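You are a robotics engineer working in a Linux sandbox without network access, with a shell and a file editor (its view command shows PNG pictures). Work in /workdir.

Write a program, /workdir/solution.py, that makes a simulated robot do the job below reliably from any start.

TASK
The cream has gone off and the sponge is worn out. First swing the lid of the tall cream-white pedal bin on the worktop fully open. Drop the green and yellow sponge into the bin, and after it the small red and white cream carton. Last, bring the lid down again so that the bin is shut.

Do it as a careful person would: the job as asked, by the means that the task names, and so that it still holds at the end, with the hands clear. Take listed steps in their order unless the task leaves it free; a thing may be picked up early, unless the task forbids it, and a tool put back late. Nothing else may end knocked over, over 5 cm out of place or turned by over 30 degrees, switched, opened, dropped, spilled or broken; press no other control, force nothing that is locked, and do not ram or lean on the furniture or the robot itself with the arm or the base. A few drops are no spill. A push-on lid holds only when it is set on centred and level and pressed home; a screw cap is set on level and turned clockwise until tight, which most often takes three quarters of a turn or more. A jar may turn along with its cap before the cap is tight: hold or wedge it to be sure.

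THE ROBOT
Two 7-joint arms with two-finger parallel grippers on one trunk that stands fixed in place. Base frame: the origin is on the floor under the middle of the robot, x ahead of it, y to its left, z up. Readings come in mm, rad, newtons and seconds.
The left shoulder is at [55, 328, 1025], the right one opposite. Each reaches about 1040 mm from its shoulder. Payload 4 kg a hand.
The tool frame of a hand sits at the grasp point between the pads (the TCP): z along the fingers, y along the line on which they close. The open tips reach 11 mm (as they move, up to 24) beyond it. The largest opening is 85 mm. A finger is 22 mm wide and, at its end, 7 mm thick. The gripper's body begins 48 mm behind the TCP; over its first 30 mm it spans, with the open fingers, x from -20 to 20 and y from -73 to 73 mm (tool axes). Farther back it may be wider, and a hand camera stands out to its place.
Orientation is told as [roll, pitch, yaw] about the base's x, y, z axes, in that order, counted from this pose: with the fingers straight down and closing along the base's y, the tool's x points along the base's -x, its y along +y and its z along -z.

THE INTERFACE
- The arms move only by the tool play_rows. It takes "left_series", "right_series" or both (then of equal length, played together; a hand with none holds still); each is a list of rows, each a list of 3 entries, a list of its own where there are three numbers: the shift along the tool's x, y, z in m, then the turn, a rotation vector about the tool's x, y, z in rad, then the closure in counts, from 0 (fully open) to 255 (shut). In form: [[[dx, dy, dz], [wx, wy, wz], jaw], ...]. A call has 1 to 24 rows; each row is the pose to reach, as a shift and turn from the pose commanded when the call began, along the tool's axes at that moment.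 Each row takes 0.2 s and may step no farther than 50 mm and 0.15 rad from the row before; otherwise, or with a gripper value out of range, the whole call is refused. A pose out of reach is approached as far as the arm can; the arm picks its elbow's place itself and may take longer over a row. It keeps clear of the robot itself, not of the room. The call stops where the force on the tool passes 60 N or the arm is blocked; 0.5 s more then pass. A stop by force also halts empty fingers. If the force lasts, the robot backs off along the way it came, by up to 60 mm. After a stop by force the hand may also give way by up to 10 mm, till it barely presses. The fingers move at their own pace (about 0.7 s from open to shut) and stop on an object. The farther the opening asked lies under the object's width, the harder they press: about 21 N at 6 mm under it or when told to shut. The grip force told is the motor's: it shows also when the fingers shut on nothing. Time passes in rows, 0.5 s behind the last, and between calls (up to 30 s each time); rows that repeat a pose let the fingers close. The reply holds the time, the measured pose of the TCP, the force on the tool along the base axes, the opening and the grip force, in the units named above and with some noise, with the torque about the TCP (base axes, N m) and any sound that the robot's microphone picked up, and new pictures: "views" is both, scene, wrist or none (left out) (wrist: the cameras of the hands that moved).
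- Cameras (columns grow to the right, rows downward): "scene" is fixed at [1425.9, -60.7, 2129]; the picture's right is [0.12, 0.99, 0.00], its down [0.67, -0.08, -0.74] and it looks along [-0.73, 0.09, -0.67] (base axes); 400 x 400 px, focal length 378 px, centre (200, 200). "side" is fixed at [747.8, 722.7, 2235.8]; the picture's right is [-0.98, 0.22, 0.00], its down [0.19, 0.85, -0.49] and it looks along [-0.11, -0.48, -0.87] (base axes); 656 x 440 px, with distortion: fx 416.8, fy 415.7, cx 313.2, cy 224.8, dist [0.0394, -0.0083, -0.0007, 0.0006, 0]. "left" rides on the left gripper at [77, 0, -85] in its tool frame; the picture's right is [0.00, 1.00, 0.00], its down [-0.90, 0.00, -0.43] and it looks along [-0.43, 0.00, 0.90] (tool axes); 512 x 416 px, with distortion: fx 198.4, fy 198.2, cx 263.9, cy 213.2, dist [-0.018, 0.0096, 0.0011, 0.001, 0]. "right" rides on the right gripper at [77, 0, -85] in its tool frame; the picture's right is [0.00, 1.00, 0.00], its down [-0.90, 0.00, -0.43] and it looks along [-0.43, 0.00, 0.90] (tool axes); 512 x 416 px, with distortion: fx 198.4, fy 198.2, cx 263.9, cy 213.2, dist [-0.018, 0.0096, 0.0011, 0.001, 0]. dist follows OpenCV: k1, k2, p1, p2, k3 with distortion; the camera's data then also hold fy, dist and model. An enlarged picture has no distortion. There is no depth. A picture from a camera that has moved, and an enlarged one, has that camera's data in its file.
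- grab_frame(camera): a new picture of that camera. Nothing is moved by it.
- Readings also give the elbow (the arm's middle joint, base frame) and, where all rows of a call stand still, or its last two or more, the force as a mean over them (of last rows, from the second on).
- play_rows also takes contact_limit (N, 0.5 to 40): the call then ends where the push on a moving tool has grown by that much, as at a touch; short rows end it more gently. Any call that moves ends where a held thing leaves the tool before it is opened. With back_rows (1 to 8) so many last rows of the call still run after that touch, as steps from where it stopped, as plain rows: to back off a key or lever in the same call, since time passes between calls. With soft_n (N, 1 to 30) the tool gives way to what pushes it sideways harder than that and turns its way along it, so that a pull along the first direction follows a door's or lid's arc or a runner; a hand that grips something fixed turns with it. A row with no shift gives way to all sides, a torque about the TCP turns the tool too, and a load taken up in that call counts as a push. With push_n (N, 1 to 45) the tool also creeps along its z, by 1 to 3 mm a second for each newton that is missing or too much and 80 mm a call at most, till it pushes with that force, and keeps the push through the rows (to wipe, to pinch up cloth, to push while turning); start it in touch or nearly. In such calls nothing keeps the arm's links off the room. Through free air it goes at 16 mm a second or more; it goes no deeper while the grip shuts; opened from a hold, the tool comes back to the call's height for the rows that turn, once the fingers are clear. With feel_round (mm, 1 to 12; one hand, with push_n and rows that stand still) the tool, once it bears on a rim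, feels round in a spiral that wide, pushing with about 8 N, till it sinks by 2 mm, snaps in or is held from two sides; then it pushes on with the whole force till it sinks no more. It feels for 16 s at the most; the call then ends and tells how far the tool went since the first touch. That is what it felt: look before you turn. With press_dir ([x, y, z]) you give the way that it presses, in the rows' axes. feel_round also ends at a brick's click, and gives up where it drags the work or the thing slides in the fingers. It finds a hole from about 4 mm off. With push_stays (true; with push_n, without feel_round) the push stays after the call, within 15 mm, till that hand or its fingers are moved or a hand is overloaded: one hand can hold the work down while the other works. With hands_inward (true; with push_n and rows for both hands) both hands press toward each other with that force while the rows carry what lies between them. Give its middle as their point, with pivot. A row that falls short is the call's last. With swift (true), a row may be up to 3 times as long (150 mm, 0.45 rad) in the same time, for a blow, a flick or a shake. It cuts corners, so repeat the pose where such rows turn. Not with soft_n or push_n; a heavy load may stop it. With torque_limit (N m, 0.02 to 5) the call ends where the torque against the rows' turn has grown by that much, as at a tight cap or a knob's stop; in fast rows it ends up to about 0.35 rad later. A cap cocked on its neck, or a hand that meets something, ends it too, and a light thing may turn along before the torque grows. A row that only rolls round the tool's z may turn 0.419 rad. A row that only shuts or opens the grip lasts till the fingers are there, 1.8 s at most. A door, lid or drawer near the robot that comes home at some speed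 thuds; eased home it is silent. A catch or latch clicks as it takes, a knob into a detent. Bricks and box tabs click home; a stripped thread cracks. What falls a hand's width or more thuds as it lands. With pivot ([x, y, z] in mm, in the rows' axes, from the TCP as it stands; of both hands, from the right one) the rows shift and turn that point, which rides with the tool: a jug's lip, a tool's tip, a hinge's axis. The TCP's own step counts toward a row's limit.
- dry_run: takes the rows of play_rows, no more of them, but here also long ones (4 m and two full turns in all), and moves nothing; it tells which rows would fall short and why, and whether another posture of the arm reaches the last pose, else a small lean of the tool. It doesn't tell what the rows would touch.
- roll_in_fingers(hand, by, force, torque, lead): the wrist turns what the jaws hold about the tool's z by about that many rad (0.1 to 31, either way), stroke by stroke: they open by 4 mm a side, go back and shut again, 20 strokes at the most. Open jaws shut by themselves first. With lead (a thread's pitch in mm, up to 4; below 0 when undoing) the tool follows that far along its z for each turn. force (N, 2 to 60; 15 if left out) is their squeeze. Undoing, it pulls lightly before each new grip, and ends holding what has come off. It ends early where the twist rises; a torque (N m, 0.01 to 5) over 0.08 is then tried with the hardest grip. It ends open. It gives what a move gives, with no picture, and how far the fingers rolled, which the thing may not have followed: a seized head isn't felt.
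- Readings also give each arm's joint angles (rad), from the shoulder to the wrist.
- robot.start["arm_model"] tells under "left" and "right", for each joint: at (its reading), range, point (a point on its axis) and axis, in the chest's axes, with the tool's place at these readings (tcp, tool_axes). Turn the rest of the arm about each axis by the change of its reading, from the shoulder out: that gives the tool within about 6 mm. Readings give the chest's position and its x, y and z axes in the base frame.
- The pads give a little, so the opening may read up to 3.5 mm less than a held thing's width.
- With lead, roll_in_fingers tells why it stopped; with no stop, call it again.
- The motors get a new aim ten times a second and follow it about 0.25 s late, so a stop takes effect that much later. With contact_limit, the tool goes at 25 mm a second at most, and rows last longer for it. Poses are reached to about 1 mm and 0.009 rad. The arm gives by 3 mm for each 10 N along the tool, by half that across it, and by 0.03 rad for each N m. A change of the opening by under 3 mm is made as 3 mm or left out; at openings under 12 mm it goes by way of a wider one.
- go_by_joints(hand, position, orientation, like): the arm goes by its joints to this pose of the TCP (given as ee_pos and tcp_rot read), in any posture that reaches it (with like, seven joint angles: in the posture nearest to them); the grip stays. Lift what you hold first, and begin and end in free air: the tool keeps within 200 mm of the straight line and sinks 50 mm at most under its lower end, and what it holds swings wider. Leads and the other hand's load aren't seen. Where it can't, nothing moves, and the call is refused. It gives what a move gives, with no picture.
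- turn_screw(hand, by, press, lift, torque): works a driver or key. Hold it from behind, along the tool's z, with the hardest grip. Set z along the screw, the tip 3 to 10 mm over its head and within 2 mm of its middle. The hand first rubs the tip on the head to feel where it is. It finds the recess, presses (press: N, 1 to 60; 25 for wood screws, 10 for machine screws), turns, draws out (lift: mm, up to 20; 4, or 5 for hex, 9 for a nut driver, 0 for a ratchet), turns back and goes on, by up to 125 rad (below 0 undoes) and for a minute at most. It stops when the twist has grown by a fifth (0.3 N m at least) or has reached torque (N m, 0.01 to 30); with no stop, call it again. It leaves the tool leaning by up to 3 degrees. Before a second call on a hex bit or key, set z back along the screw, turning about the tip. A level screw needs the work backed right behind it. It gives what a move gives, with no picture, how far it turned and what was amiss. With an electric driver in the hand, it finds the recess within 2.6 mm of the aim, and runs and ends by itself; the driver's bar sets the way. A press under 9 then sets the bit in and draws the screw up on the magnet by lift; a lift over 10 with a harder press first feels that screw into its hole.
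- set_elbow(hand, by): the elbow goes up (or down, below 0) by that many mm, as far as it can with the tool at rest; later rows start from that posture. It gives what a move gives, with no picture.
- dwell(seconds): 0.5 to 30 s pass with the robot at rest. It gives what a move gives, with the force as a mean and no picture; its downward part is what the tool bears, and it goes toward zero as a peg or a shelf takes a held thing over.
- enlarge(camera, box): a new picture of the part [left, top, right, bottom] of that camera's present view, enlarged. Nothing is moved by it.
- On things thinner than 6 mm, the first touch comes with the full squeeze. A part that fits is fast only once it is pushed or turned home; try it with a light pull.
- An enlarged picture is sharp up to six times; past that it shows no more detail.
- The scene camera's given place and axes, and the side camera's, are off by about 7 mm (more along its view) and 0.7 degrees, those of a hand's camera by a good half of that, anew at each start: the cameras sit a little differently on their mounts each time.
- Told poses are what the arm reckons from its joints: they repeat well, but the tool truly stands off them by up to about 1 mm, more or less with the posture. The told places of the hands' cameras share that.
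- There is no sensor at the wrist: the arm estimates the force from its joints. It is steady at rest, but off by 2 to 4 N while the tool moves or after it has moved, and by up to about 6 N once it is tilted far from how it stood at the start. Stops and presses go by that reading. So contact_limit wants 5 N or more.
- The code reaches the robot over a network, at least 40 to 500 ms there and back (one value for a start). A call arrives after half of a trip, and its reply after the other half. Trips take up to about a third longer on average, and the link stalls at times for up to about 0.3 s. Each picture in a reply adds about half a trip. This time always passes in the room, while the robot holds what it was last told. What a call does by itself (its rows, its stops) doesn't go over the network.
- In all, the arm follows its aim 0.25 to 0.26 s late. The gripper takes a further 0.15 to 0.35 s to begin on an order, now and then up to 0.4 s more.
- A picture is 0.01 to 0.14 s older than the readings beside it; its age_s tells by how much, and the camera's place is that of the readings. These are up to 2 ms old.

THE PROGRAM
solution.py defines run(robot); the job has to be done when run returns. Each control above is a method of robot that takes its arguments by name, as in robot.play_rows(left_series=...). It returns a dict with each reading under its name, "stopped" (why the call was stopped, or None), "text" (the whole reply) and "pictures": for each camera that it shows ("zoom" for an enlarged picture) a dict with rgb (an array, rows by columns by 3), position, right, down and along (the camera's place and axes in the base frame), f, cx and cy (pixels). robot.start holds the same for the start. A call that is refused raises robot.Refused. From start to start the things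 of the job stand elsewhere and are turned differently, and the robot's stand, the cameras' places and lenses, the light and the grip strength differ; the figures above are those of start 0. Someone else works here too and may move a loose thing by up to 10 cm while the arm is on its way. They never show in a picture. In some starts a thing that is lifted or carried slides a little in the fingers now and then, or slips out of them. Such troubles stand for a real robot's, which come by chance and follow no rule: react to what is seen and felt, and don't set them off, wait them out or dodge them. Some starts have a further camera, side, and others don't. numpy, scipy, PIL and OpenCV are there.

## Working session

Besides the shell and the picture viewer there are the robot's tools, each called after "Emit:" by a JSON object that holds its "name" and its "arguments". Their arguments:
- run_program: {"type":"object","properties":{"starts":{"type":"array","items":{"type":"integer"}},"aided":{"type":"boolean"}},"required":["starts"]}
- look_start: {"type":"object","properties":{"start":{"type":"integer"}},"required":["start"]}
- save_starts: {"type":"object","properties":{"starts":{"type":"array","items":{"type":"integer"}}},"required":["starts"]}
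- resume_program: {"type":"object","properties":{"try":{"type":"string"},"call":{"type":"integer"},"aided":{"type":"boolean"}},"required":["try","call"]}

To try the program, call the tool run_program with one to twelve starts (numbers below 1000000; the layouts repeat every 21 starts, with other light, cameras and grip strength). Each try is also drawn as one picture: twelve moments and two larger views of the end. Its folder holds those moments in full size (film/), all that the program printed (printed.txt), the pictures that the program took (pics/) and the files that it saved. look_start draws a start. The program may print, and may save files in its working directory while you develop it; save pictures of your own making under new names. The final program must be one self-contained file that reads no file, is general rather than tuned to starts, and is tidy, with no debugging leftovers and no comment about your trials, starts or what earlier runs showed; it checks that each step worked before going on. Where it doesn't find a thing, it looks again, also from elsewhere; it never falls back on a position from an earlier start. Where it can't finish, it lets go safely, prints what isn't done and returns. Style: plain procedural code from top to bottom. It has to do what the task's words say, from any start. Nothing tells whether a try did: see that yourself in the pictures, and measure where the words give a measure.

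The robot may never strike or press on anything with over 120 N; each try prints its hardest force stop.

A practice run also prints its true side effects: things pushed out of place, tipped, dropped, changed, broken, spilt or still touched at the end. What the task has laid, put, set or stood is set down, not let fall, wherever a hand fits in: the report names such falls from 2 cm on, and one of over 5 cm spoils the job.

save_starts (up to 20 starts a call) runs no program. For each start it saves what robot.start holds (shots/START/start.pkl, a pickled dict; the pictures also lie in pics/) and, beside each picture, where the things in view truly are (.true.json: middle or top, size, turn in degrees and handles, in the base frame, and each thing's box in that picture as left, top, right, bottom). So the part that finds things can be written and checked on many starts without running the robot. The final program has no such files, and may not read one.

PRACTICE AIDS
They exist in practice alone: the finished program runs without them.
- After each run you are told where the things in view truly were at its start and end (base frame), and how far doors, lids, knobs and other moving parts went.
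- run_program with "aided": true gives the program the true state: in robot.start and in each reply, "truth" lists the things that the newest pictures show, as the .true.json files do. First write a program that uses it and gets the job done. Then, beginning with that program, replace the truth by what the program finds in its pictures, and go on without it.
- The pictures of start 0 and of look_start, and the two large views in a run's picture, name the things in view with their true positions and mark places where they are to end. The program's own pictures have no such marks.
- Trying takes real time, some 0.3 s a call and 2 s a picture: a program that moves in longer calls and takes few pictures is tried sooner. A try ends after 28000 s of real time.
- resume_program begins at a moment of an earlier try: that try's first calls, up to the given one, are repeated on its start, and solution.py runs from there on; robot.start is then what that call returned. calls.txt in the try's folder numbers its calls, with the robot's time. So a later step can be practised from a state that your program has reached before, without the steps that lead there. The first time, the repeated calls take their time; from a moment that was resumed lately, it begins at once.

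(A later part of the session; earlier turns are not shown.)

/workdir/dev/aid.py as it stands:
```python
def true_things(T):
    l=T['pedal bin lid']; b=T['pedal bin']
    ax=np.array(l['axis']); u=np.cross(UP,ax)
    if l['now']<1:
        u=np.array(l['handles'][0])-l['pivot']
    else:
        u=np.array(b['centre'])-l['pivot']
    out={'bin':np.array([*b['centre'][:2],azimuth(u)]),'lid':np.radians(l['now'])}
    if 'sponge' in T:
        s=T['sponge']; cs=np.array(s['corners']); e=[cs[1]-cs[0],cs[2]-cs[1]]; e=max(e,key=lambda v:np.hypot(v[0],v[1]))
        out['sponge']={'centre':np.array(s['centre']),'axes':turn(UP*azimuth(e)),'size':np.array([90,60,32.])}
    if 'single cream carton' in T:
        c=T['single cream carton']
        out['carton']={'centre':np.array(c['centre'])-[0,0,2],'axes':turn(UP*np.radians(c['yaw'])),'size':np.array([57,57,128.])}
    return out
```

```bash
cd /workdir/dev; cat p0_head.py p1_kin.py p2_move.py p3_plan.py aid.py m_aided.py > ../solution.py; time python3 t2.py 2>&1 | cut -c1-210; ls ../runs
```

```text
0 [777.    38.    -1.46] 0.7s 68 ('left', 1, array([0., 0.]), 0, array([-1.79, -0.84, -2.24,  1.14,  1.13,  0.67, -0.24]))
      sponge [663. 557. 916.] 2.1s ('left', array([ 0.24, -0.1 , -0.97]), array([ 0.89, -0.38,  0.26]), array([ 2.18, -0.82,  1.93,  0.87,  0.65,  1.59,  0.52]), 4, np.float64(1336.0), array([ 0.8 , -0.32, -0.5
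      carton [ 682. -447.  964.] 0.5s ('right', array([ 0.26,  0.02, -0.97]), array([0.96, 0.07, 0.26]), array([-0.67,  0.72, -1.1 ,  0.93,  0.67,  1.52, -0.08]), 2, np.float64(1366.0), array([ 0.77,  0.39, -0.
1 [ 710.   -145.      3.07] 0.3s 14 ('right', -1, array([ 25., -12.]), 42, array([-1.4 ,  0.88, -1.65,  1.92,  2.22, -0.59,  0.29]))
      sponge [439. 258. 916.] 0.7s ('left', array([ 0.,  0., -1.]), array([ 0.8, -0.6,  0. ]), array([-0.61,  0.35, -1.13,  1.47,  0.31,  1.52,  0.14]), 2, np.float64(1339.0), array([ 0.4 , -0.88, -0.26]))
      carton [ 414. -497.  964.] 0.7s ('right', array([ 0.26, -0.03, -0.97]), array([-0.96,  0.12, -0.26]), array([-2.02, -0.15, -1.24,  1.71, -0.31,  1.28, -2.44]), 2, np.float64(1351.0), array([ 0.68,  0.69, 
2 [602.   -28.     1.59] 0.9s 48 ('right', -1, array([  0., -12.]), 0, array([-1.37, -0.55, -2.34,  1.62,  1.49,  0.92, -0.54]))
      sponge [576. 290. 916.] 0.6s ('left', array([ 0.,  0., -1.]), array([-0.75,  0.66,  0.  ]), array([-0.02,  0.52, -0.19,  1.01,  0.09,  1.63, -2.56]), 2, np.float64(1339.0), array([ 0.39, -0.77, -0.5 ]))
      carton [ 547. -307.  964.] 2.3s ('right', array([ 0.45, -0.23, -0.87]), array([ 0.77, -0.39,  0.5 ]), array([-0.77,  0.5 , -1.69,  1.75,  1.02,  1.43, -1.53]), 4, np.float64(1378.0), array([ 0.87, -0.02, 
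3 [465.   516.    -0.71] 0.5s 45 ('left', 1, array([0., 0.]), 0, array([ 0.94,  0.18,  0.23,  2.03,  1.53,  1.55, -0.64]))
      sponge [122. 757. 916.] 3.0s ('left', array([ 0.,  0., -1.]), array([ 0.64, -0.77,  0.  ]), array([ 0.92, -0.49,  1.89,  1.38,  0.47,  1.6 ,  1.9 ]), 4, np.float64(1334.0), array([ 0.4 ,  0.58, -0.71]))
      carton [750. 286. 964.] 0.5s ('left', array([ 0.41,  0.29, -0.87]), array([-0.71, -0.5 , -0.5 ]), array([0.43, 0.57, 0.24, 1.03, 0.28, 1.21, 2.23]), 2, np.float64(1378.0), array([ 0.78,  0.37, -0.5 ]))
4 [688.   25.   -1.6] 0.8s 111 ('left', 1, array([0., 0.]), 0, array([ 0.78,  0.56, -0.55,  1.53,  1.97,  1.38, -0.45]))
      sponge [593. 315. 916.] 2.2s ('left', array([ 0.15, -0.09, -0.98]), array([0.49, 0.87, 0.  ]), array([-0.69,  0.61, -1.24,  1.24,  0.56,  1.49, -1.48]), 4, np.float64(1342.0), array([ 0.86,  0.07, -0.5 ])
      carton [ 502. -435.  964.] 0.7s ('right', array([ 0.24,  0.1 , -0.97]), array([-0.9 , -0.36, -0.26]), array([-1.05,  0.21, -0.8 ,  1.51, -0.01,  1.28, -2.48]), 2, np.float64(1366.0), array([ 0.76,  0.42, 
5 [681.    24.     1.59] 0.7s 99 ('right', -1, array([0., 0.]), 0, array([-1.66, -0.67, -2.51,  1.35,  1.46,  0.87, -0.43]))
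      sponge [646. 305. 916.] 0.5s ('left', array([ 0.11, -0.23, -0.97]), array([-0.42,  0.87, -0.26]), array([-0.48,  0.65, -0.71,  0.94,  0.18,  1.54, -2.11]), 2, np.float64(1336.0), array([ 0.48, -0.72, -0.5
      carton [ 610. -329.  964.] 1.8s ('right', array([ 0.25,  0.07, -0.97]), array([0.93, 0.25, 0.26]), array([-0.05,  0.32,  0.02,  1.3 , -0.09,  1.28,  0.35]), 4, np.float64(1366.0), array([ 0.87, -0.01, -0.
6 [657.    59.     1.75] 0.8s 50 ('left', -1, array([50.,  0.]), 30, array([-1.45,  0.94, -1.88,  2.13,  0.34, -0.12, -1.03]))
      sponge [700. 576. 916.] 0.5s ('left', array([ 0.2 ,  0.23, -0.95]), array([0.11, 0.96, 0.26]), array([-0.51,  0.7 , -0.69,  0.85,  0.66,  1.5 , -1.42]), 2, np.float64(1340.0), array([ 0.86,  0.09, -0.5 ])
      carton [ 683. -244.  964.] 2.0s ('right', array([ 0.5 , -0.06, -0.87]), array([ 0.86, -0.11,  0.5 ]), array([-0.52,  0.73, -1.54,  1.45,  1.2 ,  1.4 , -1.1 ]), 4, np.float64(1366.0), array([ 0.96,  0.05, 
7 [725.    62.     1.42] 0.6s 81 ('left', -1, array([0., 0.]), 0, array([-2.01, -0.18, -2.03,  2.13,  0.19, -0.67, -1.89]))
      sponge [648. 508. 916.] 0.5s ('left', array([ 0.25, -0.06, -0.97]), array([ 0.94, -0.22,  0.26]), array([-0.88,  0.64, -0.98,  1.07,  0.44,  1.41,  0.29]), 2, np.float64(1336.0), array([ 0.8 , -0.32, -0.5
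      carton [ 531. -271.  964.] 2.0s ('right', array([ 0.,  0., -1.]), array([-0.1 , -0.99,  0.  ]), array([ 0.29,  0.39,  0.28,  1.15, -0.11,  1.62, -1.71]), 4, np.float64(1333.0), array([ 0.97,  0.  , -0.26]
8 [496.   562.    -2.32] 0.4s 16 ('left', 1, array([0., 0.]), 30, array([-2.28,  0.82, -1.42,  1.74,  2.38, -1.44,  0.22]))
      sponge [130. 554. 916.] 0.5s ('left', array([-0.01, -0.17, -0.98]), array([-1.  ,  0.04,  0.  ]), array([-0.59, -0.01,  0.76,  1.71, -0.03,  1.61, -1.75]), 2, np.float64(1337.0), array([ 0.63,  0.33, -0.7
      carton [704. 101. 964.] 0.5s ('left', array([ 0.25, -0.05, -0.97]), array([ 0.95, -0.18,  0.26]), array([ 0.26,  0.71, -0.33,  0.68,  0.29,  1.53, -0.27]), 2, np.float64(1366.0), array([ 0.87, -0.04, -0.5
9 [ 573.   -472.      2.45] 0.4s 16 ('right', -1, array([0., 0.]), 30, array([-2.05,  0.86, -1.52,  1.79,  2.38, -1.23,  0.2 ]))
      sponge [ 768. -147.  916.] 0.5s ('right', array([ 0.29, -0.1 , -0.95]), array([ 0.59, -0.76,  0.26]), array([ 0.36,  0.81, -0.11,  0.5 ,  0.29,  1.59, -1.27]), 2, np.float64(1340.0), array([ 0.84, -0.23, 
      carton [ 296. -536.  964.] 0.6s ('right', array([ 0.,  0., -1.]), array([ 0.74, -0.67,  0.  ]), array([-0.87,  0.  , -0.15,  1.63,  0.  ,  1.51, -0.01]), 2, np.float64(1366.0), array([ 0.68, -0.18, -0.71]
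10 [650.    40.     1.57] 0.8s 77 ('right', -1, array([0., 0.]), 0, array([ 1.21,  0.63, -0.06,  1.32,  1.72,  1.29, -0.39]))
      sponge [603. 375. 916.] 0.5s ('left', array([ 0.24, -0.09, -0.97]), array([ 0.9 , -0.34,  0.26]), array([-0.95,  0.79, -1.67,  1.35,  0.85,  1.53, -0.16]), 2, np.float64(1332.0), array([ 0.64, -0.31, -0.7
      carton [ 466. -102.  964.] 1.8s ('right', array([ 0.49, -0.11, -0.87]), array([ 0.84, -0.19,  0.5 ]), array([ 0.16,  0.16, -0.9 ,  1.71,  0.66,  1.24, -1.46]), 3, np.float64(1378.0), array([ 0.87,  0.03, 
11 [630.    61.    -1.53] 0.8s 56 ('left', 1, array([0., 0.]), 0, array([ 0.77,  0.54, -0.68,  1.62,  1.93,  1.58, -0.46]))
      sponge [557. 394. 916.] 1.9s ('left', array([ 0.22, -0.13, -0.97]), array([-0.82,  0.5 , -0.26]), array([-0.81,  0.3 , -0.66,  1.44,  0.01,  1.27, -2.41]), 4, np.float64(1332.0), array([ 0.64, -0.3 , -0.7
      carton [ 593. -366.  964.] 0.6s ('right', array([ 0.19,  0.17, -0.97]), array([-0.72, -0.65, -0.26]), array([-0.79,  0.53, -1.  ,  1.2 ,  0.29,  1.42, -2.52]), 2, np.float64(1351.0), array([ 0.42,  0.87, 
12 [667.  126.    2.9] 0.4s 21 ('right', -1, array([ 50., -12.]), 30, array([ 0.29,  0.44, -1.24,  2.01,  2.19,  1.34, -0.55]))
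      sponge [647. 629. 916.] 0.5s ('left', array([ 0.24,  0.1 , -0.97]), array([0.89, 0.38, 0.26]), array([-0.34,  0.55,  0.31,  0.99, -0.21,  1.37,  0.2 ]), 2, np.float64(1332.0), array([ 0.69,  0.14, -0.71])
      carton [ 753. -395.  964.] 0.9s ('right', array([ 0.5 ,  0.05, -0.87]), array([0.86, 0.09, 0.5 ]), array([-0.79,  0.78, -1.39,  1.23,  0.93,  1.19, -0.32]), 3, np.float64(1366.0), array([ 0.78,  0.58, -0.
13 [700.    40.     1.57] 0.7s 111 ('right', -1, array([0., 0.]), 0, array([ 0.86,  0.75, -0.59,  1.22,  2.01,  1.45, -0.28]))
      sponge [657. 471. 916.] 0.5s ('left', array([ 0.17,  0.05, -0.98]), array([-0.28,  0.96,  0.  ]), array([-0.62,  0.69, -0.97,  0.95,  0.63,  1.56, -1.97]), 2, np.float64(1340.0), array([ 0.57, -0.78, -0.2
      carton [ 660. -288.  964.] 1.9s ('right', array([ 0.26, -0.04, -0.97]), array([ 0.95, -0.15,  0.26]), array([-0.42,  0.69, -1.22,  1.08,  0.83,  1.55, -0.72]), 4, np.float64(1366.0), array([ 0.87, -0.  , 
14 [686.    46.    -1.59] 0.7s 69 ('left', 1, array([0., 0.]), 0, array([ 0.53,  0.66, -0.97,  1.59,  2.14,  1.59, -0.37]))
      sponge [753. 306. 916.] 1.3s ('left', array([ 0.31, -0.39, -0.87]), array([-0.54,  0.68, -0.5 ]), array([-0.39,  0.63, -0.15,  0.93, -0.4 ,  1.38, -1.93]), 4, np.float64(1338.0), array([ 0.86,  0.09, -0.5
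      carton [ 763. -402.  964.] 0.5s ('right', array([ 0.48, -0.15, -0.87]), array([ 0.82, -0.27,  0.5 ]), array([ 0.11,  0.46,  0.22,  1.21,  0.04,  0.97, -0.27]), 2, np.float64(1378.0), array([ 0.87,  0.01, 
15 [ 655.   -106.      1.44] 0.8s 77 ('right', -1, array([  0., -12.]), 0, array([-1.58, -0.55, -2.39,  1.6 ,  1.52,  0.92, -0.54]))
      sponge [643. 388. 916.] 0.6s ('left', array([ 0.09,  0.24, -0.97]), array([0.32, 0.91, 0.26]), array([ 0.38,  0.61,  0.59,  0.94, -0.09,  1.56, -1.13]), 2, np.float64(1336.0), array([ 0.86, -0.09, -0.5 ])
      carton [ 739. -487.  964.] 1.8s ('right', array([ 0.5 ,  0.01, -0.87]), array([0.87, 0.02, 0.5 ]), array([-0.53,  0.47, -0.33,  1.23,  0.  ,  0.96,  0.29]), 4, np.float64(1378.0), array([ 0.85, -0.15, -0.
16 [712.    50.     1.64] 0.7s 95 ('right', -1, array([0., 0.]), 0, array([ 0.81,  0.71, -0.62,  1.3 ,  2.05,  1.38, -0.32]))
      sponge [647. 373. 916.] 0.6s ('left', array([ 0.22,  0.13, -0.97]), array([0.84, 0.48, 0.26]), array([-2.47, -0.75, -1.62,  1.19, -0.8 ,  1.55,  0.08]), 2, np.float64(1336.0), array([ 0.86,  0.11, -0.5 ])
      carton [ 612. -252.  964.] 1.8s ('right', array([ 0.23,  0.13, -0.97]), array([0.84, 0.47, 0.26]), array([-0.62,  0.7 , -1.45,  1.23,  0.75,  1.5 , -0.13]), 4, np.float64(1366.0), array([ 0.87, -0.  , -0.
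17 [627.    75.    -1.89] 0.7s 82 ('left', 1, array([0., 0.]), 0, array([-1.36, -0.14, -2.32,  2.12,  2.21,  0.82, -0.96]))
      sponge [629. 473. 916.] 2.0s ('left', array([ 0.22, -0.13, -0.97]), array([-0.83,  0.5 , -0.26]), array([-0.75,  0.53, -0.61,  1.09,  0.11,  1.41, -2.38]), 4, np.float64(1332.0), array([ 0.65, -0.29, -0.7
      carton [ 550. -419.  964.] 0.6s ('right', array([ 0.18,  0.18, -0.97]), array([-0.68, -0.68, -0.26]), array([-1.01,  0.51, -1.1 ,  1.27,  0.27,  1.43, -2.35]), 2, np.float64(1351.0), array([ 0.79,  0.56, 
18 [750.    40.     1.57] 0.6s 110 ('left', -1, array([  0., -12.]), 0, array([-1.61, -0.69, -1.44,  2.05,  0.31, -0.52, -2.54]))
      sponge [641. 265. 916.] 0.5s ('left', array([ 0.04, -0.26, -0.97]), array([-0.16,  0.95, -0.26]), array([-0.09,  0.64,  0.05,  0.82, -0.29,  1.67, -1.64]), 2, np.float64(1336.0), array([ 0.53, -0.69, -0.5
      carton [ 598. -285.  964.] 1.7s ('right', array([ 0.26,  0.01, -0.97]), array([0.96, 0.05, 0.26]), array([-0.61,  0.52, -1.21,  1.32,  0.6 ,  1.39, -0.48]), 4, np.float64(1366.0), array([ 0.77,  0.41, -0.
19 [664.    12.    -1.62] 0.8s 60 ('left', 1, array([0., 0.]), 0, array([ 0.7 ,  0.6 , -0.77,  1.56,  2.04,  1.52, -0.41]))
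      sponge [604. 335. 916.] 2.5s ('left', array([ 0.21,  0.15, -0.97]), array([0.78, 0.57, 0.26]), array([-0.53,  0.61, -1.3 ,  1.3 ,  0.83,  1.57, -1.29]), 4, np.float64(1336.0), array([ 0.87,  0.04, -0.5 ])
      carton [ 622. -236.  964.] 0.6s ('right', array([ 0.24,  0.08, -0.97]), array([-0.91, -0.31, -0.26]), array([-2.39, -0.61, -1.81,  1.21, -0.78,  1.54, -2.41]), 2, np.float64(1366.0), array([ 0.76,  0.42, 
20 [654.   113.     1.65] 0.7s 76 ('left', -1, array([50.,  0.]), 0, array([-1.47,  1.08, -1.83,  1.92, -0.37,  0.27, -0.19]))
      sponge [734. 416. 916.] 0.5s ('left', array([ 0.25,  0.07, -0.97]), array([0.93, 0.26, 0.26]), array([-0.08,  0.61,  0.03,  0.88,  0.02,  1.4 , -0.17]), 2, np.float64(1332.0), array([ 0.7 ,  0.13, -0.71])
      carton [ 823. -251.  964.] 1.6s ('right', array([ 0.66,  0.26, -0.71]), array([-0.66, -0.26, -0.71]), array([-0.76,  0.8 , -1.39,  1.42, -2.17, -0.78, -0.27]), 4, np.float64(1378.0), array([ 0.96,  0.11, 
003_start1
003_start18
004_start1
005_start0
006_start0
006_start1
006_start2
006_start3
real	1m2.588s
user	1m2.135s
sys	0m0.573s
```

Emit:
{"name": "run_program", "arguments": {"starts": [3,4,6,8,9,12], "aided": true}}

```text
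start 3: the program ran to its end; ended at 193 s after 83 calls; force stops 0; side effects: none; picture: runs/007_start3/film.png
truly, at the start (base frame, mm): pedal bin lid middle [466.0, 516.0, 1263.0], turned to -0.0 degrees (shut 0.0, open 94.0); sponge middle [122.0, 757.0, 916.0]; pedal bin middle [465.0, 516.0, 1072.0], turned 50.0 degrees; single cream carton middle [750.0, 286.0, 966.0], turned -55.0 degrees; pedal middle [579.0, 419.0, 939.0], turned to -0.0 degrees (shut 0.0, open 6.0); lid middle [750.0, 286.0, 1031.0], turned -55.0 degrees
truly, at the end (base frame, mm): pedal bin lid middle [465.0, 515.0, 1263.0], turned to -0.0 degrees (shut 0.0, open 94.0); sponge middle [518.0, 540.0, 940.0]; pedal bin middle [464.0, 516.0, 1072.0], turned 49.0 degrees; single cream carton middle [416.0, 552.0, 952.0], turned -140.0 degrees; lid middle [364.0, 513.0, 951.0], turned -140.0 degrees
truly, parts that move: pedal bin lid turns from 0 (shut) to 94 (open) degrees: -0 at the start, -0 to 94 on the way, -0 at the end; pedal turns from 0 (shut) to 6 (open) degrees: -0 at the start, -0 to -0 on the way, -0 at the end; top left drawer unit drawer slides from 0 (shut) to 475 (open) mm: 0 at the start, 0 to 0 on the way, 0 at the end; hob power key slides from 0 (shut) to 2 (open) mm: -0 at the start, -0 to -0 on the way, -0 at the end; back left ring key slides from 0 (shut) to 2 (open) mm: -0 at the start, -0 to -0 on the way, -0 at the end; front left ring key slides from 0 (shut) to 2 (open) mm: -0 at the start, -0 to -0 on the way, -0 at the end; middle ring key slides from 0 (shut) to 2 (open) mm: -0 at the start, -0 to -0 on the way, -0 at the end; second left drawer unit drawer slides from 0 (shut) to 475 (open) mm: 0 at the start, 0 to 0 on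 the way, 0 at the end
] F [-0.4, 0.7, -0.2] w 85.3 0.0 None []
True
True
down 88.9 [124.  755.3 927.8] [ 0.98 -0.68  1.81  1.94  1.02  1.2  -1.85] F [-0.5, -0.5, 0.6] w 85.3 0.0 None []
grip 91.1 [123.9 755.2 931.3] [ 0.97 -0.68  1.8   1.94  1.01  1.2  -1.84] F [-1.5, 0.7, 5.4] w 32.3 13.4 None []
True
lift 92.7 [122.3 755.8 975. ] [ 0.92 -0.63  1.72  1.85  0.93  1.29 -1.76] F [-0.2, 0.5, -2.4] w 39.6 7.7 None []
carried True 102.2 [ 459.3  507.9 1335.7] [-0.3  -0.15 -0.37  1.55  0.87  1.2  -1.14] F [-0.1, -0.7, -2.3] w 39.6 7.6 None []
drop 104.5 [ 459.4  507.5 1335.3] [-0.3  -0.15 -0.37  1.55  0.87  1.2  -1.14] F [0.7, -0.4, -1.9] w 85.3 0.1 None ['heard: thud']
dwell 106.3 [ 459.4  507.5 1335.3] [-0.3  -0.15 -0.37  1.55  0.87  1.2  -1.14] F [0.7, -0.4, -1.9] w 85.3 0.0 None []
hover 112.8 [ 702.7  254.7 1102.5] [ 0.22  0.58 -0.17  1.02  0.55  1.26 -1.06] F [0.2, -0.7, -2.0] w 85.3 0.1 None []
True
True
down 119.7 [ 750.5  286.8 1001.8] [ 0.16  0.72 -0.13  1.09  0.56  1.04 -1.07] F [1.2, -0.9, -0.5] w 85.3 0.1 None []
grip 122.1 [ 749.9  286.4 1003. ] [ 0.16  0.71 -0.13  1.1   0.56  1.04 -1.07] F [1.9, -1.5, -1.6] w 55.2 34.6 None []
True
lift 123.7 [ 750.5  285.3 1051.3] [ 0.17  0.69 -0.14  0.98  0.53  1.17 -1.01] F [0.8, -0.6, -7.4] w 55.2 34.9 None []
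carried True 128.9 [ 446.5  509.1 1376.7] [ 0.07 -0.36  0.24  1.55  0.36  0.92 -0.3 ] F [1.8, -1.4, -4.5] w 55.2 34.2 None []
drop 130.8 [ 446.8  509.  1377.1] [ 0.07 -0.36  0.24  1.55  0.36  0.92 -0.3 ] F [2.2, -1.5, -0.5] w 85.3 0.1 None ['heard: thud, thud']
dwell 132.6 [ 446.8  509.  1376.9] [ 0.07 -0.36  0.24  1.55  0.36  0.92 -0.3 ] F [2.2, -1.5, -0.4] w 85.3 0.1 None []
left {'side': 1, 'swing': array([0., 0.]), 'tilt': np.float64(0.0)} [ 0.56 -0.61 -0.06  1.7   1.49  1.5  -1.16]
open 26 151.2 [ 468.1  487.  1377.7] [ 0.05 -0.31  0.17  1.53  0.39  0.92 -0.37] F [1.5, -1.1, -2.8] w 26.5 0.1 None []
pre 157.3 [ 283.8  527.5 1514.4] [ 0.49 -0.6  -0.07  1.7   1.47  1.45 -1.16] F [-0.9, -1.8, -2.4] w 26.5 0.1 None []
True
in 161.6 [ 328.2  581.6 1514.1] [ 0.57 -0.59  0.16  1.7   1.52  1.28 -1.16] F [-1.3, -2.8, -2.3] w 26.5 0.1 None []
True
arc 171.0 [ 544.6  397.7 1281.8] [ 0.56  0.14  0.04  1.97  1.66  1.42 -0.66] F [0.7, -0.8, -2.2] w 26.5 0.9 None []
True
end 174.4 [ 546.7  395.4 1251.4] [ 0.56  0.19  0.03  2.02  1.67  1.42 -0.65] F [0.3, -2.1, -2.0] w 26.5 0.2 None []
True
out 176.3 [ 501.3  342.  1251.5] [ 0.7   0.18 -0.06  2.02  1.55  1.61 -0.64] F [0.5, -1.7, -2.2] w 26.5 0.0 None []
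lid -0.0 [464.   516.    -0.71]

start 4: the program crashed; ended at 114 s after 56 calls; force stops 0; side effects: none; picture: runs/007_start4/film.png
truly, at the start (base frame, mm): pedal bin lid middle [688.0, 24.0, 1263.0], turned to -0.0 degrees (shut 0.0, open 94.0); sponge middle [593.0, 315.0, 916.0]; pedal bin middle [688.0, 25.0, 1072.0], turned -2.0 degrees; single cream carton middle [502.0, -435.0, 966.0], turned 22.0 degrees; lid middle [502.0, -435.0, 1031.0], turned 21.0 degrees; pedal middle [683.0, -125.0, 939.0], turned to -0.0 degrees (shut 0.0, open 6.0); teaspoon middle [725.0, 270.0, 907.0], turned -96.0 degrees
truly, at the end (base frame, mm): pedal bin lid middle [692.0, 168.0, 1375.0], turned to 91.6 degrees (shut 0.0, open 94.0); sponge middle [648.0, -24.0, 940.0]; pedal bin middle [688.0, 25.0, 1072.0], turned -2.0 degrees; single cream carton middle [502.0, -435.0, 966.0], turned 22.0 degrees; lid middle [502.0, -435.0, 1031.0], turned 21.0 degrees; pedal middle [683.0, -125.0, 939.0], turned to -0.0 degrees (shut 0.0, open 6.0)
truly, parts that move: pedal bin lid turns from 0 (shut) to 94 (open) degrees: -0 at the start, -0 to 91.6 on the way, 91.6 at the end; pedal turns from 0 (shut) to 6 (open) degrees: -0 at the start, -0 to -0 on the way, -0 at the end; right ring key slides from 0 (shut) to 2 (open) mm: -0 at the start, -0 to -0 on the way, -0 at the end; middle ring key slides from 0 (shut) to 2 (open) mm: -0 at the start, -0 to -0 on the way, -0 at the end; front left ring key slides from 0 (shut) to 2 (open) mm: -0 at the start, -0 to -0 on the way, -0 at the end; hob minus key slides from 0 (shut) to 2 (open) mm: -0 at the start, -0 to -0 on the way, -0 at the end; back left ring key slides from 0 (shut) to 2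 (open) mm: -0 at the start, -0 to -0 on the way, -0 at the end; hob plus key slides from 0 (shut) to 2 (open) mm: -0 at the start, -0 to -0 on the way, -0 at the end
1363.5] [-0.16 -0.24  0.33  1.57 -0.95  1.42  1.22] F [0.1, -1.4, -1.4] w 85.3 0.1 None []
view 38.4 [ 449.5 -239.3 1363.5] [-1.31 -0.2  -0.57  1.52 -1.21  1.66  1.36] F [0.3, -2.1, -2.1] w 85.3 0.1 None []
left {'side': 1, 'swing': array([0., 0.]), 'tilt': np.float64(0.0)} [ 0.67  0.62 -0.75  1.53  2.05  1.48 -0.4 ]
open 26 48.2 [ 430.4  271.6 1363.6] [-0.16 -0.24  0.33  1.57 -0.95  1.42  1.22] F [-0.3, -0.5, -1.5] w 26.5 0.2 None []
pre 61.4 [ 575.  -113.  1250.7] [ 0.67  0.62 -0.75  1.53  2.05  1.48 -0.4 ] F [1.4, -2.9, -3.1] w 26.5 0.0 None []
True
in 65.3 [ 646.7 -113.4 1250.9] [ 0.6   0.69 -0.73  1.4   2.11  1.35 -0.35] F [0.1, -2.4, -1.6] w 26.5 0.0 None []
True
arc 74.2 [ 653.7  139.7 1514.4] [-0.34  0.18 -1.13  1.25  1.48  0.75 -1.16] F [2.1, -2.9, -1.9] w 26.5 0.1 None []
True
end 77.4 [ 654.8  172.  1514.3] [-0.52  0.13 -1.17  1.29  1.38  0.63 -1.25] F [1.3, -3.6, -3.1] w 26.5 0.0 None []
True
out 79.1 [ 584.8  174.1 1513.7] [-0.61 -0.18 -0.92  1.43  0.77  0.4  -0.95] F [2.3, -2.1, -2.0] w 26.5 0.2 None []
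lid 91.60000000000001 [688.   25.   -1.6]
hover 91.8 [ 592.6  314.6 1100. ] [-0.19  0.59 -0.49  0.93  0.27  1.67 -1.25] F [1.5, 1.1, 0.9] w 85.3 0.1 None []
True
True
down 96.7 [593.4 315.4 926.3] [-0.23  0.68 -0.45  1.35  0.3   1.18 -1.31] F [0.8, 1.1, 1.8] w 85.3 0.0 None []
grip 98.2 [593.8 315.1 929.4] [-0.23  0.67 -0.45  1.35  0.3   1.18 -1.31] F [1.9, 0.1, 4.9] w 40.0 8.9 None []
True
lift 99.5 [592.5 314.7 973.6] [-0.22  0.63 -0.45  1.27  0.28  1.3  -1.29] F [1.4, 0.2, -1.6] w 39.2 7.7 None []
carried True 107.5 [ 677.1   23.4 1339. ] [-1.76 -0.53 -2.    1.2   0.34  0.56 -0.85] F [1.9, -0.8, -1.7] w 39.2 8.6 None []
drop 109.3 [ 677.1   23.2 1339.4] [-1.76 -0.53 -1.99  1.21  0.34  0.56 -0.85] F [2.0, -1.6, -0.8] w 85.3 0.0 None ['heard: thud']
dwell 110.9 [ 677.1   23.3 1339.5] [-1.76 -0.53 -1.99  1.21  0.34  0.56 -0.85] F [1.9, -1.6, -0.6] w 85.3 0.0 None []
REST failed 114.0 [ 718.7  -19.9 1339.4] [-1.94 -0.65 -2.1   0.96  0.23  0.66 -0.81] F [1.1, -2.8, -1.6] w 85.3 0.1 None []
Traceback (most recent call last):
  File "solution.py", line 761, in run
    last=bin_it(robot,name,last)
  File "solution.py", line 706, in bin_it
    hand=last=g['hand']
              ~^^^^^^^^
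TypeError: 'NoneType' object is not subscriptable

start 6: the program ran to its end; ended at 194 s after 91 calls; force stops 0; side effects: none; picture: runs/007_start6/film.png
truly, at the start (base frame, mm): pedal bin lid middle [657.0, 60.0, 1263.0], turned to -0.0 degrees (shut 0.0, open 94.0); sponge middle [700.0, 576.0, 916.0]; pedal bin middle [657.0, 59.0, 1072.0], turned -170.0 degrees; single cream carton middle [683.0, -244.0, 966.0], turned -97.0 degrees; lid middle [683.0, -244.0, 1031.0], turned -97.0 degrees; pedal middle [630.0, 207.0, 939.0], turned to -0.0 degrees (shut 0.0, open 6.0)
truly, at the end (base frame, mm): pedal bin lid middle [657.0, 60.0, 1263.0], turned to -0.0 degrees (shut 0.0, open 94.0); sponge middle [697.0, 69.0, 940.0]; pedal bin middle [657.0, 59.0, 1072.0], turned -170.0 degrees; single cream carton middle [611.0, 55.0, 967.0], turned -71.0 degrees
truly, parts that move: pedal bin lid turns from 0 (shut) to 94 (open) degrees: -0 at the start, -0 to 94 on the way, -0 at the end; pedal turns from 0 (shut) to 6 (open) degrees: -0 at the start, -0 to -0 on the way, -0 at the end; hob minus key slides from 0 (shut) to 2 (open) mm: -0 at the start, -0 to -0 on the way, -0 at the end; hob plus key slides from 0 (shut) to 2 (open) mm: -0 at the start, -0 to -0 on the way, -0 at the end; right ring key slides from 0 (shut) to 2 (open) mm: -0 at the start, -0 to -0 on the way, -0 at the end; top left drawer unit drawer slides from 0 (shut) to 475 (open) mm: 0 at the start, 0 to 0 on the way, 0 at the end; hob power key slides from 0 (shut) to 2 (open) mm: -0 at the start, -0 to -0 on the way, -0 at the end; back left ring key slides from 0 (shut) to 2 (open) mm: -0 at the start, -0 to -0 on the way, -0 at the end
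86  0.2   1.41 -1.22] F [0.0, 0.6, 1.1] w 85.2 0.0 None []
True
True
down 104.3 [699.  574.3 935. ] [-0.29  0.79  0.    1.07  0.19  1.02 -1.22] F [-0.1, 1.3, 1.4] w 85.2 0.0 None []
grip 106.1 [699.1 574.1 939. ] [-0.29  0.79  0.    1.06  0.19  1.02 -1.22] F [0.6, 2.0, 6.2] w 39.3 7.5 None []
True
lift 107.6 [698.2 573.5 980.7] [-0.29  0.77  0.01  0.97  0.18  1.15 -1.2 ] F [-0.3, 1.3, -1.2] w 38.7 5.3 None []
carried True 114.9 [ 645.3   55.4 1337.2] [ 0.57  0.52 -0.33  0.52  0.76  1.54 -0.7 ] F [0.9, 1.7, 0.4] w 38.7 4.8 None []
drop 116.7 [ 645.2   55.1 1337.2] [ 0.56  0.52 -0.34  0.52  0.75  1.54 -0.7 ] F [-0.8, 2.5, 0.8] w 84.9 0.1 None ['heard: thud']
dwell 118.4 [ 645.2   55.1 1337.2] [ 0.56  0.52 -0.34  0.52  0.75  1.54 -0.7 ] F [-0.8, 2.5, 0.9] w 84.9 0.1 None []
hover 129.9 [ 626.7 -236.5 1101.5] [ 0.35  0.29  0.12  1.48  0.19  0.9  -0.45] F [-3.2, 0.2, 3.0] w 85.2 0.0 None []
True
True
down 135.1 [ 682.9 -243.3 1002.3] [ 0.3   0.48  0.12  1.51  0.17  0.66 -0.44] F [-1.7, 0.4, 2.9] w 85.2 0.2 None []
grip 137.3 [ 683.  -243.6 1002.3] [ 0.29  0.48  0.12  1.52  0.17  0.66 -0.43] F [-2.0, -0.6, 2.0] w 55.2 35.4 None []
True
lift 138.7 [ 682.4 -244.  1051.6] [ 0.29  0.44  0.11  1.41  0.16  0.81 -0.4 ] F [-2.6, 1.5, -1.1] w 55.2 35.7 None []
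carried True 147.6 [ 639.4   58.8 1376.4] [ 0.69  0.56 -0.56  0.58  1.14  1.37 -0.85] F [-5.4, 2.2, 1.0] w 55.2 35.2 None []
drop 149.3 [ 638.7   58.4 1377.4] [ 0.69  0.56 -0.56  0.57  1.14  1.38 -0.84] F [-5.4, 1.6, 3.7] w 84.9 0.1 None ['heard: thud']
dwell 150.9 [ 638.8   58.3 1377.2] [ 0.69  0.56 -0.56  0.57  1.14  1.38 -0.84] F [-5.4, 1.6, 3.6] w 84.9 0.1 None []
right {'side': -1, 'swing': array([0.  , 0.35]), 'tilt': np.float64(0.0)} [ 0.04  0.23 -0.97  0.68  0.87  1.23 -0.54]
open 26 157.6 [ 418.8  -10.7 1444.5] [ 0.3   0.24 -1.29  0.77  1.07  1.72 -0.75] F [-3.6, 0.8, 2.8] w 26.4 0.0 None []
pre 161.2 [ 585.7 -103.7 1545.2] [ 0.02  0.23 -1.01  0.68  0.9   1.24 -0.55] F [-5.3, 1.0, 4.6] w 26.4 0.0 None []
True
in 165.8 [ 649.4  -90.5 1522.1] [ 0.12  0.35 -0.95  0.62  0.97  1.18 -0.54] F [-6.9, 1.6, 4.1] w 26.4 0.1 None []
True
arc 176.4 [ 594.6  190.6 1282.9] [ 0.85  0.62 -0.49  1.29  1.95  1.2  -0.4 ] F [-6.5, 1.0, 3.7] w 26.4 1.1 None []
True
end 180.4 [ 594.9  191.1 1250. ] [ 0.85  0.63 -0.46  1.39  2.02  1.19 -0.42] F [-6.9, 1.7, 5.6] w 26.4 0.1 None []
True
out 182.3 [ 526.   178.2 1250.6] [ 0.93  0.55 -0.48  1.54  1.98  1.31 -0.47] F [-7.2, 2.3, 5.8] w 26.4 0.1 None []
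lid -0.0 [657.    59.     1.75]

start 8: the program ran to its end; ended at 186 s after 93 calls; force stops 0; side effects: none; picture: runs/007_start8/film.png
truly, at the start (base frame, mm): pedal bin lid middle [495.0, 561.0, 1263.0], turned to -0.0 degrees (shut 0.0, open 94.0); sponge middle [130.0, 554.0, 916.0]; pedal bin middle [496.0, 562.0, 1072.0], turned -43.0 degrees; single cream carton middle [704.0, 101.0, 966.0], turned 79.0 degrees; teaspoon middle [286.0, 739.0, 907.0], turned -51.0 degrees; wooden spoon middle [297.0, 820.0, 908.0], turned -41.0 degrees; pedal middle [393.0, 453.0, 939.0], turned to -0.0 degrees (shut 0.0, open 6.0); right ring key middle [402.0, 890.0, 903.0], slid to -0.0 (shut 0.0, open 2.0); middle ring key middle [374.0, 919.0, 903.0], slid to -0.0 (shut 0.0, open 2.0); hob minus key middle [445.0, 848.0, 903.0], slid to -0.0 (shut 0.0, open 2.0); front left ring key middle [346.0, 947.0, 903.0], slid to -0.0 (shut 0.0, open 2.0); hob plus key middle [473.0, 820.0, 903.0], slid to -0.0 (shut 0.0, open 2.0); back left ring key middle [317.0, 975.0, 903.0], slid to -0.0 (shut 0.0, open 2.0); hob power key middle [275.0, 1018.0, 903.0], slid to -0.0 (shut 0.0, open 2.0)
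truly, at the end (base frame, mm): pedal bin lid middle [495.0, 562.0, 1263.0], turned to -0.0 degrees (shut 0.0, open 94.0); sponge middle [534.0, 550.0, 966.0]; pedal bin middle [496.0, 562.0, 1072.0], turned -43.0 degrees; single cream carton middle [442.0, 582.0, 988.0], turned -17.0 degrees; lid middle [398.0, 595.0, 1034.0], turned -17.0 degrees; pedal middle [393.0, 453.0, 939.0], turned to -0.0 degrees (shut 0.0, open 6.0)
truly, parts that move: pedal bin lid turns from 0 (shut) to 94 (open) degrees: -0 at the start, -0 to 94 on the way, -0 at the end; pedal turns from 0 (shut) to 6 (open) degrees: -0 at the start, -0 to -0 on the way, -0 at the end; right ring key slides from 0 (shut) to 2 (open) mm: -0 at the start, -0 to -0 on the way, -0 at the end; middle ring key slides from 0 (shut) to 2 (open) mm: -0 at the start, -0 to -0 on the way, -0 at the end; hob minus key slides from 0 (shut) to 2 (open) mm: -0 at the start, -0 to -0 on the way, -0 at the end; front left ring key slides from 0 (shut) to 2 (open) mm: -0 at the start, -0 to -0 on the way, -0 at the end; hob plus key slides from 0 (shut) to 2 (open) mm: -0 at the start, -0 to -0 on the way, -0 at the end; back left ring key slides from 0 (shut) to 2 (open) mm: -0 at the start, -0 to -0 on the way, -0 at the end
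 F [-0.8, 1.5, 0.8] w 84.8 0.0 None []
True
True
down 100.0 [129.7 554.6 926.3] [-1.72  0.01 -0.44  2.29  0.    0.84 -1.82] F [0.1, 0.9, 1.5] w 84.8 0.0 None []
grip 102.1 [130.  554.9 929.4] [-1.72  0.01 -0.44  2.28  0.01  0.85 -1.82] F [-1.1, 0.4, 4.8] w 37.6 10.4 None []
True
lift 103.6 [129.5 553.7 974.7] [-1.72 -0.08 -0.4   2.18 -0.04  1.04 -1.76] F [-1.1, 0.4, -0.8] w 38.9 7.9 None []
carried True 108.7 [ 492.4  555.2 1332.5] [-2.48 -0.68 -0.94  1.15 -0.82  1.51 -2.53] F [-2.0, 1.0, -0.1] w 38.9 7.9 None []
drop 110.7 [ 492.4  554.8 1332.4] [-2.47 -0.68 -0.94  1.15 -0.82  1.51 -2.53] F [-1.7, 0.3, 0.0] w 85.1 0.1 None ['heard: thud']
dwell 112.4 [ 492.4  554.8 1332.4] [-2.47 -0.68 -0.94  1.15 -0.82  1.51 -2.53] F [-1.6, 0.6, 0.0] w 85.1 0.0 None []
hover 123.8 [ 674.4  107.1 1112.7] [-2.56 -0.75 -2.33  0.68 -0.57  1.58  0.09] F [-0.3, 0.8, -0.4] w 85.1 0.0 None []
True
True
down 129.1 [ 704.4  101.6 1002.3] [-2.52 -0.85 -2.34  0.88 -0.61  1.33  0.16] F [-0.4, -0.4, 0.9] w 85.1 0.2 None []
grip 132.1 [ 705.   100.7 1002.4] [-2.52 -0.85 -2.33  0.88 -0.61  1.33  0.15] F [-0.3, 0.6, -0.4] w 55.3 39.5 None []
True
lift 134.3 [ 703.8  101.4 1051.8] [-2.57 -0.83 -2.36  0.72 -0.59  1.47  0.12] F [0.2, 1.4, -3.6] w 55.3 39.3 None []
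carried True 139.8 [ 468.   558.2 1364.2] [-1.98  0.71 -2.23  1.38  0.61  1.1   0.57] F [-0.3, -1.4, -1.8] w 55.3 39.3 None []
drop 141.5 [ 468.4  557.9 1364.7] [-1.98  0.71 -2.23  1.37  0.61  1.1   0.57] F [-1.0, -0.5, 0.6] w 85.1 0.0 None ['heard: thud']
dwell 143.2 [ 468.4  557.8 1364.6] [-1.98  0.71 -2.23  1.37  0.61  1.1   0.57] F [-1.0, -0.4, 0.4] w 85.1 0.1 None []
left {'side': 1, 'swing': array([0., 0.]), 'tilt': np.float64(0.5235987755982988)} [-1.71  0.65 -1.39  0.74 -0.48  1.15  0.89]
open 34 150.5 [ 222.2  594.8 1391.7] [-2.82  0.72 -2.19  1.29 -0.15  1.44  1.51] F [-1.0, 0.4, 0.4] w 34.0 0.0 None []
pre 153.2 [ 501.5  702.  1516. ] [-1.71  0.69 -1.51  0.73 -0.34  1.13  0.84] F [-1.2, -0.8, -0.1] w 34.0 0.0 None []
True
in 157.2 [ 569.8  685.5 1514.9] [-1.53  0.69 -1.43  0.71 -0.31  1.03  0.81] F [-1.5, -0.5, 2.3] w 34.0 0.1 None []
True
arc 166.5 [ 373.   485.7 1282. ] [-2.02  1.33 -2.15  1.81  0.01  0.89  2.4 ] F [0.5, -0.3, 2.5] w 34.4 0.5 None []
True
end 169.8 [ 373.   484.  1251.3] [-2.02  1.39 -2.14  1.87  0.08  0.86  2.49] F [0.5, -2.0, 4.4] w 34.0 0.1 None []
True
out 171.6 [ 319.9  531.7 1250.7] [-2.11  1.45 -2.16  1.76  0.07  1.08  2.52] F [2.1, -1.9, 2.1] w 34.0 0.1 None []
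lid -0.0 [496.   562.    -2.32]

start 9: the program ran to its end; ended at 167 s after 86 calls; force stops 0; side effects: none; picture: runs/007_start9/film.png
truly, at the start (base frame, mm): pedal bin lid middle [572.0, -472.0, 1263.0], turned to -0.0 degrees (shut 0.0, open 94.0); sponge middle [768.0, -147.0, 916.0]; pedal bin middle [573.0, -472.0, 1072.0], turned -129.0 degrees; single cream carton middle [296.0, -536.0, 966.0], turned -132.0 degrees; lid middle [296.0, -536.0, 1031.0], turned -132.0 degrees; medium steel bowl middle [452.0, -780.0, 952.0], turned -135.0 degrees; vanilla batter middle [450.0, -784.0, 916.0]; pedal middle [457.0, -377.0, 939.0], turned to -0.0 degrees (shut 0.0, open 6.0)
truly, at the end (base frame, mm): pedal bin lid middle [572.0, -472.0, 1263.0], turned to -0.0 degrees (shut 0.0, open 94.0); sponge middle [613.0, -489.0, 956.0]; pedal bin middle [573.0, -472.0, 1072.0], turned -130.0 degrees; single cream carton middle [528.0, -473.0, 963.0], turned -91.0 degrees; pedal middle [457.0, -377.0, 939.0], turned to -0.0 degrees (shut 0.0, open 6.0); lid middle [466.0, -483.0, 952.0], turned -91.0 degrees
truly, parts that move: pedal bin lid turns from 0 (shut) to 94 (open) degrees: -0 at the start, -0 to 94 on the way, -0 at the end; pedal turns from 0 (shut) to 6 (open) degrees: -0 at the start, -0 to -0 on the way, -0 at the end; top left drawer unit drawer slides from 0 (shut) to 475 (open) mm: 0 at the start, 0 to 0 on the way, 0 at the end; front left ring key slides from 0 (shut) to 2 (open) mm: -0 at the start, -0 to -0 on the way, -0 at the end; middle ring key slides from 0 (shut) to 2 (open) mm: -0 at the start, -0 to -0 on the way, -0 at the end; back left ring key slides from 0 (shut) to 2 (open) mm: -0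 at the start, -0 to -0 on the way, -0 at the end; right ring key slides from 0 (shut) to 2 (open) mm: -0 at the start, -0 to -0 on the way, -0 at the end; hob power key slides from 0 (shut) to 2 (open) mm: -0 at the start, -0 to -0 on the way, -0 at the end
.0] w 85.3 0.1 None []
True
True
down 88.2 [ 765.4 -146.4  934. ] [ 0.53  0.98  0.61  0.79 -0.36  1.21 -1.03] F [1.7, -0.4, 1.7] w 85.3 0.1 None []
grip 90.4 [ 765.5 -146.2  938.4] [ 0.54  0.97  0.62  0.79 -0.36  1.2  -1.03] F [0.5, -1.1, 4.8] w 39.1 7.5 None []
True
lift 91.9 [ 765.9 -146.5  979.4] [ 0.5   0.96  0.61  0.65 -0.35  1.35 -1.05] F [-1.3, -0.4, -0.4] w 38.4 6.0 None []
carried True 97.2 [ 557.2 -464.2 1340.9] [ 1.09 -0.36  0.85  1.57  0.81  0.87 -0.6 ] F [-0.8, -2.0, -2.4] w 38.4 5.5 None []
drop 98.9 [ 557.1 -465.3 1340.8] [ 1.09 -0.36  0.86  1.57  0.8   0.88 -0.6 ] F [-1.1, -2.4, -2.8] w 85.3 0.0 None ['heard: thud']
dwell 100.6 [ 557.1 -465.3 1340.8] [ 1.09 -0.36  0.86  1.57  0.8   0.88 -0.6 ] F [-1.1, -2.4, -2.7] w 85.3 0.0 None []
hover 107.3 [ 295.5 -536.5 1116.6] [-0.11 -0.02  0.61  1.65  0.01  1.51 -0.02] F [0.4, -0.2, 0.5] w 85.3 0.0 None []
True
True
down 112.7 [ 296.  -535.8 1001.5] [-0.14  0.06  0.62  1.96 -0.03  1.13  0.03] F [0.1, -0.5, 3.0] w 85.3 0.1 None []
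grip 115.2 [ 295.9 -535.8 1002. ] [-0.14  0.06  0.62  1.96 -0.04  1.13  0.04] F [-0.3, -0.9, 2.8] w 55.1 35.8 None []
True
lift 116.6 [ 296.2 -536.1 1052.4] [-0.13  0.01  0.61  1.83 -0.01  1.31  0.  ] F [0.2, -0.1, -3.8] w 55.1 36.1 None []
carried True 121.4 [ 553.4 -452.3 1365.8] [-0.13  0.15 -0.3   0.95  0.65  1.51 -0.79] F [0.6, -1.2, -5.1] w 55.1 34.9 None []
drop 123.2 [ 553.  -451.8 1366.2] [-0.13  0.15 -0.3   0.95  0.66  1.52 -0.8 ] F [0.6, -1.6, -0.6] w 85.3 0.2 None ['heard: thud']
dwell 124.9 [ 553.  -451.8 1366.1] [-0.13  0.15 -0.3   0.95  0.66  1.52 -0.8 ] F [0.5, -1.5, -0.7] w 85.3 0.1 None []
right {'side': -1, 'swing': array([0., 0.]), 'tilt': np.float64(0.5235987755982988)} [ 1.59 -0.64  1.69  0.82 -0.43  1.04  0.87]
open 34 131.2 [ 381.8 -314.  1445.5] [-0.14 -0.07 -0.85  0.93  0.88  1.91 -0.95] F [-0.1, -3.8, -0.6] w 34.7 0.0 None []
pre 134.9 [ 597.8 -606.6 1517. ] [ 1.59 -0.63  1.71  0.81 -0.45  1.05  0.88] F [-1.0, -0.2, -3.3] w 34.7 0.1 None []
True
in 138.8 [ 662.1 -587.3 1514. ] [ 1.81 -0.66  1.79  0.72 -0.35  0.98  0.83] F [-2.3, -1.2, -3.6] w 34.7 0.0 None []
True
arc 148.0 [ 441.7 -412.2 1282.1] [ 1.29 -1.24  1.05  1.87 -0.08  0.75  2.48] F [1.3, 0.4, -2.8] w 34.7 0.8 None []
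True
end 151.3 [ 440.9 -410.9 1251.7] [ 1.3  -1.32  1.06  1.94  0.    0.71  2.57] F [0.5, 1.9, -2.2] w 34.7 0.1 None []
True
out 153.2 [ 394.8 -465.2 1251. ] [ 1.19 -1.37  1.04  1.85 -0.01  0.92  2.58] F [0.9, 2.8, -1.6] w 34.7 0.0 None []
lid -0.0 [ 573.   -472.      2.45]

start 12: the program ran to its end; ended at 185 s after 92 calls; force stops 0; side effects: none; picture: runs/007_start12/film.png
truly, at the start (base frame, mm): pedal bin lid middle [666.0, 126.0, 1263.0], turned to -0.0 degrees (shut 0.0, open 94.0); sponge middle [647.0, 629.0, 916.0]; pedal bin middle [667.0, 126.0, 1072.0], turned -104.0 degrees; single cream carton middle [753.0, -395.0, 966.0], turned -174.0 degrees; pedal middle [522.0, 163.0, 939.0], turned to -0.0 degrees (shut 0.0, open 6.0); lid middle [753.0, -395.0, 1031.0], turned -174.0 degrees
truly, at the end (base frame, mm): pedal bin lid middle [666.0, 126.0, 1263.0], turned to -0.0 degrees (shut 0.0, open 94.0); sponge middle [718.0, 156.0, 962.0]; pedal bin middle [667.0, 126.0, 1072.0], turned -104.0 degrees; single cream carton middle [621.0, 118.0, 952.0], turned 31.0 degrees
truly, parts that move: pedal bin lid turns from 0 (shut) to 94 (open) degrees: -0 at the start, -0 to 94 on the way, -0 at the end; pedal turns from 0 (shut) to 6 (open) degrees: -0 at the start, -0 to -0 on the way, -0 at the end; top left drawer unit drawer slides from 0 (shut) to 475 (open) mm: 0 at the start, 0 to 0 on the way, 0 at the end; hob power key slides from 0 (shut) to 2 (open) mm: -0 at the start, -0 to -0 on the way, -0 at the end; back left ring key slides from 0 (shut) to 2 (open) mm: -0 at the start, -0 to -0 on the way, -0 at the end; front left ring key slides from 0 (shut) to 2 (open) mm: -0 at the start, -0 to -0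 on the way, -0 at the end; middle ring key slides from 0 (shut) to 2 (open) mm: -0 at the start, -0 to -0 on the way, -0 at the end; right ring key slides from 0 (shut) to 2 (open) mm: -0 at the start, -0 to -0 on the way, -0 at the end
21] F [-1.1, 0.4, 3.4] w 38.8 8.9 None []
True
lift 101.1 [644.9 627.3 975.1] [-0.37  0.7   0.22  1.11 -0.19  1.09  0.18] F [-0.9, -0.3, -2.9] w 38.8 7.7 None []
carried True 107.9 [ 659.2  124.8 1331.8] [ 0.58  0.44  0.03  0.66  0.5   1.44 -0.67] F [-1.5, -0.1, -1.5] w 38.8 7.7 None []
drop 109.8 [ 659.2  125.  1331.5] [ 0.58  0.44  0.03  0.66  0.5   1.44 -0.67] F [-1.0, -0.3, -1.7] w 85.2 0.0 None ['heard: thud']
dwell 111.5 [ 659.2  125.1 1331.5] [ 0.58  0.44  0.03  0.66  0.5   1.44 -0.67] F [-0.9, -0.2, -1.9] w 85.2 0.1 None []
hover 120.6 [ 723.5 -400.1 1112.2] [-0.09  0.74  0.17  0.59 -0.2   1.57  0.28] F [-0.1, -0.5, 0.9] w 85.2 0.1 None []
True
True
down 126.0 [ 752.7 -394.8 1001.3] [-0.06  0.8   0.16  0.82 -0.19  1.27  0.29] F [-0.6, -0.4, 2.1] w 85.2 0.0 None []
grip 128.3 [ 752.6 -395.5 1001.7] [-0.06  0.8   0.16  0.82 -0.19  1.27  0.29] F [-0.4, -0.5, 2.0] w 55.2 37.9 None []
True
lift 129.9 [ 753.3 -394.7 1050.6] [-0.07  0.81  0.16  0.65 -0.19  1.44  0.27] F [-0.2, -1.5, -1.7] w 55.2 37.9 None []
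carried True 137.0 [ 645.5  110.  1366.9] [ 0.56  0.42 -0.18  0.79  0.15  0.89 -0.07] F [0.6, 2.0, -0.2] w 55.2 37.5 None []
drop 138.7 [ 645.5  109.8 1366. ] [ 0.56  0.42 -0.18  0.79  0.15  0.89 -0.07] F [1.4, 2.9, 3.4] w 85.2 0.0 None ['heard: thud']
dwell 140.3 [ 645.5  109.8 1365.8] [ 0.56  0.42 -0.18  0.79  0.15  0.89 -0.07] F [1.3, 2.9, 3.5] w 85.2 0.1 None []
right {'side': -1, 'swing': array([ 0.  , -0.21]), 'tilt': np.float64(0.5235987755982988)} [-0.24  0.64 -1.19  0.97 -0.03  0.16  0.45]
open 34 146.3 [ 413.7 -135.1 1426.3] [ 0.23 -0.32  0.14  1.46 -0.7   1.11  0.74] F [2.4, 3.7, 3.5] w 34.8 0.2 None []
GBJ right [-0.11  0.14 -0.6   1.31 -0.38  0.62  0.6 ] want [-0.49  0.59 -1.39  1.17 -0.06  0.11  0.48] got [-0.47  0.54 -1.28  1.17 -0.67  0.14  1.01] elbow want [ 257. -448. 1378.] got [243.0, -435.0, 1389.0] clear 72 dt 2.4 None
pre 155.5 [ 745.3   11.9 1499.8] [-0.24  0.63 -1.18  0.97 -0.1   0.16  0.51] F [-0.3, 4.3, 1.4] w 34.8 0.0 None []
True
in 159.3 [ 795.    61.2 1508.3] [ 0.07  0.74 -0.94  0.6  -0.04  0.31  0.45] F [0.5, 5.3, 2.0] w 34.8 0.1 None []
True
arc 168.5 [ 523.7  122.7 1281.7] [-0.41  1.   -1.71  1.67  0.68  0.06  1.76] F [0.1, 5.5, 2.5] w 34.8 0.5 None []
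True
end 171.8 [ 520.5  124.9 1251.3] [-0.41  1.   -1.64  1.74  0.75 -0.04  1.81] F [1.2, 6.4, 3.5] w 34.8 0.0 None []
True
out 173.6 [ 503.3   55.9 1251. ] [-0.61  1.05 -1.77  1.87  0.78  0.02  1.81] F [0.3, 6.8, 3.3] w 34.8 0.0 None []
lid -0.0 [667.   126.     2.89]
```

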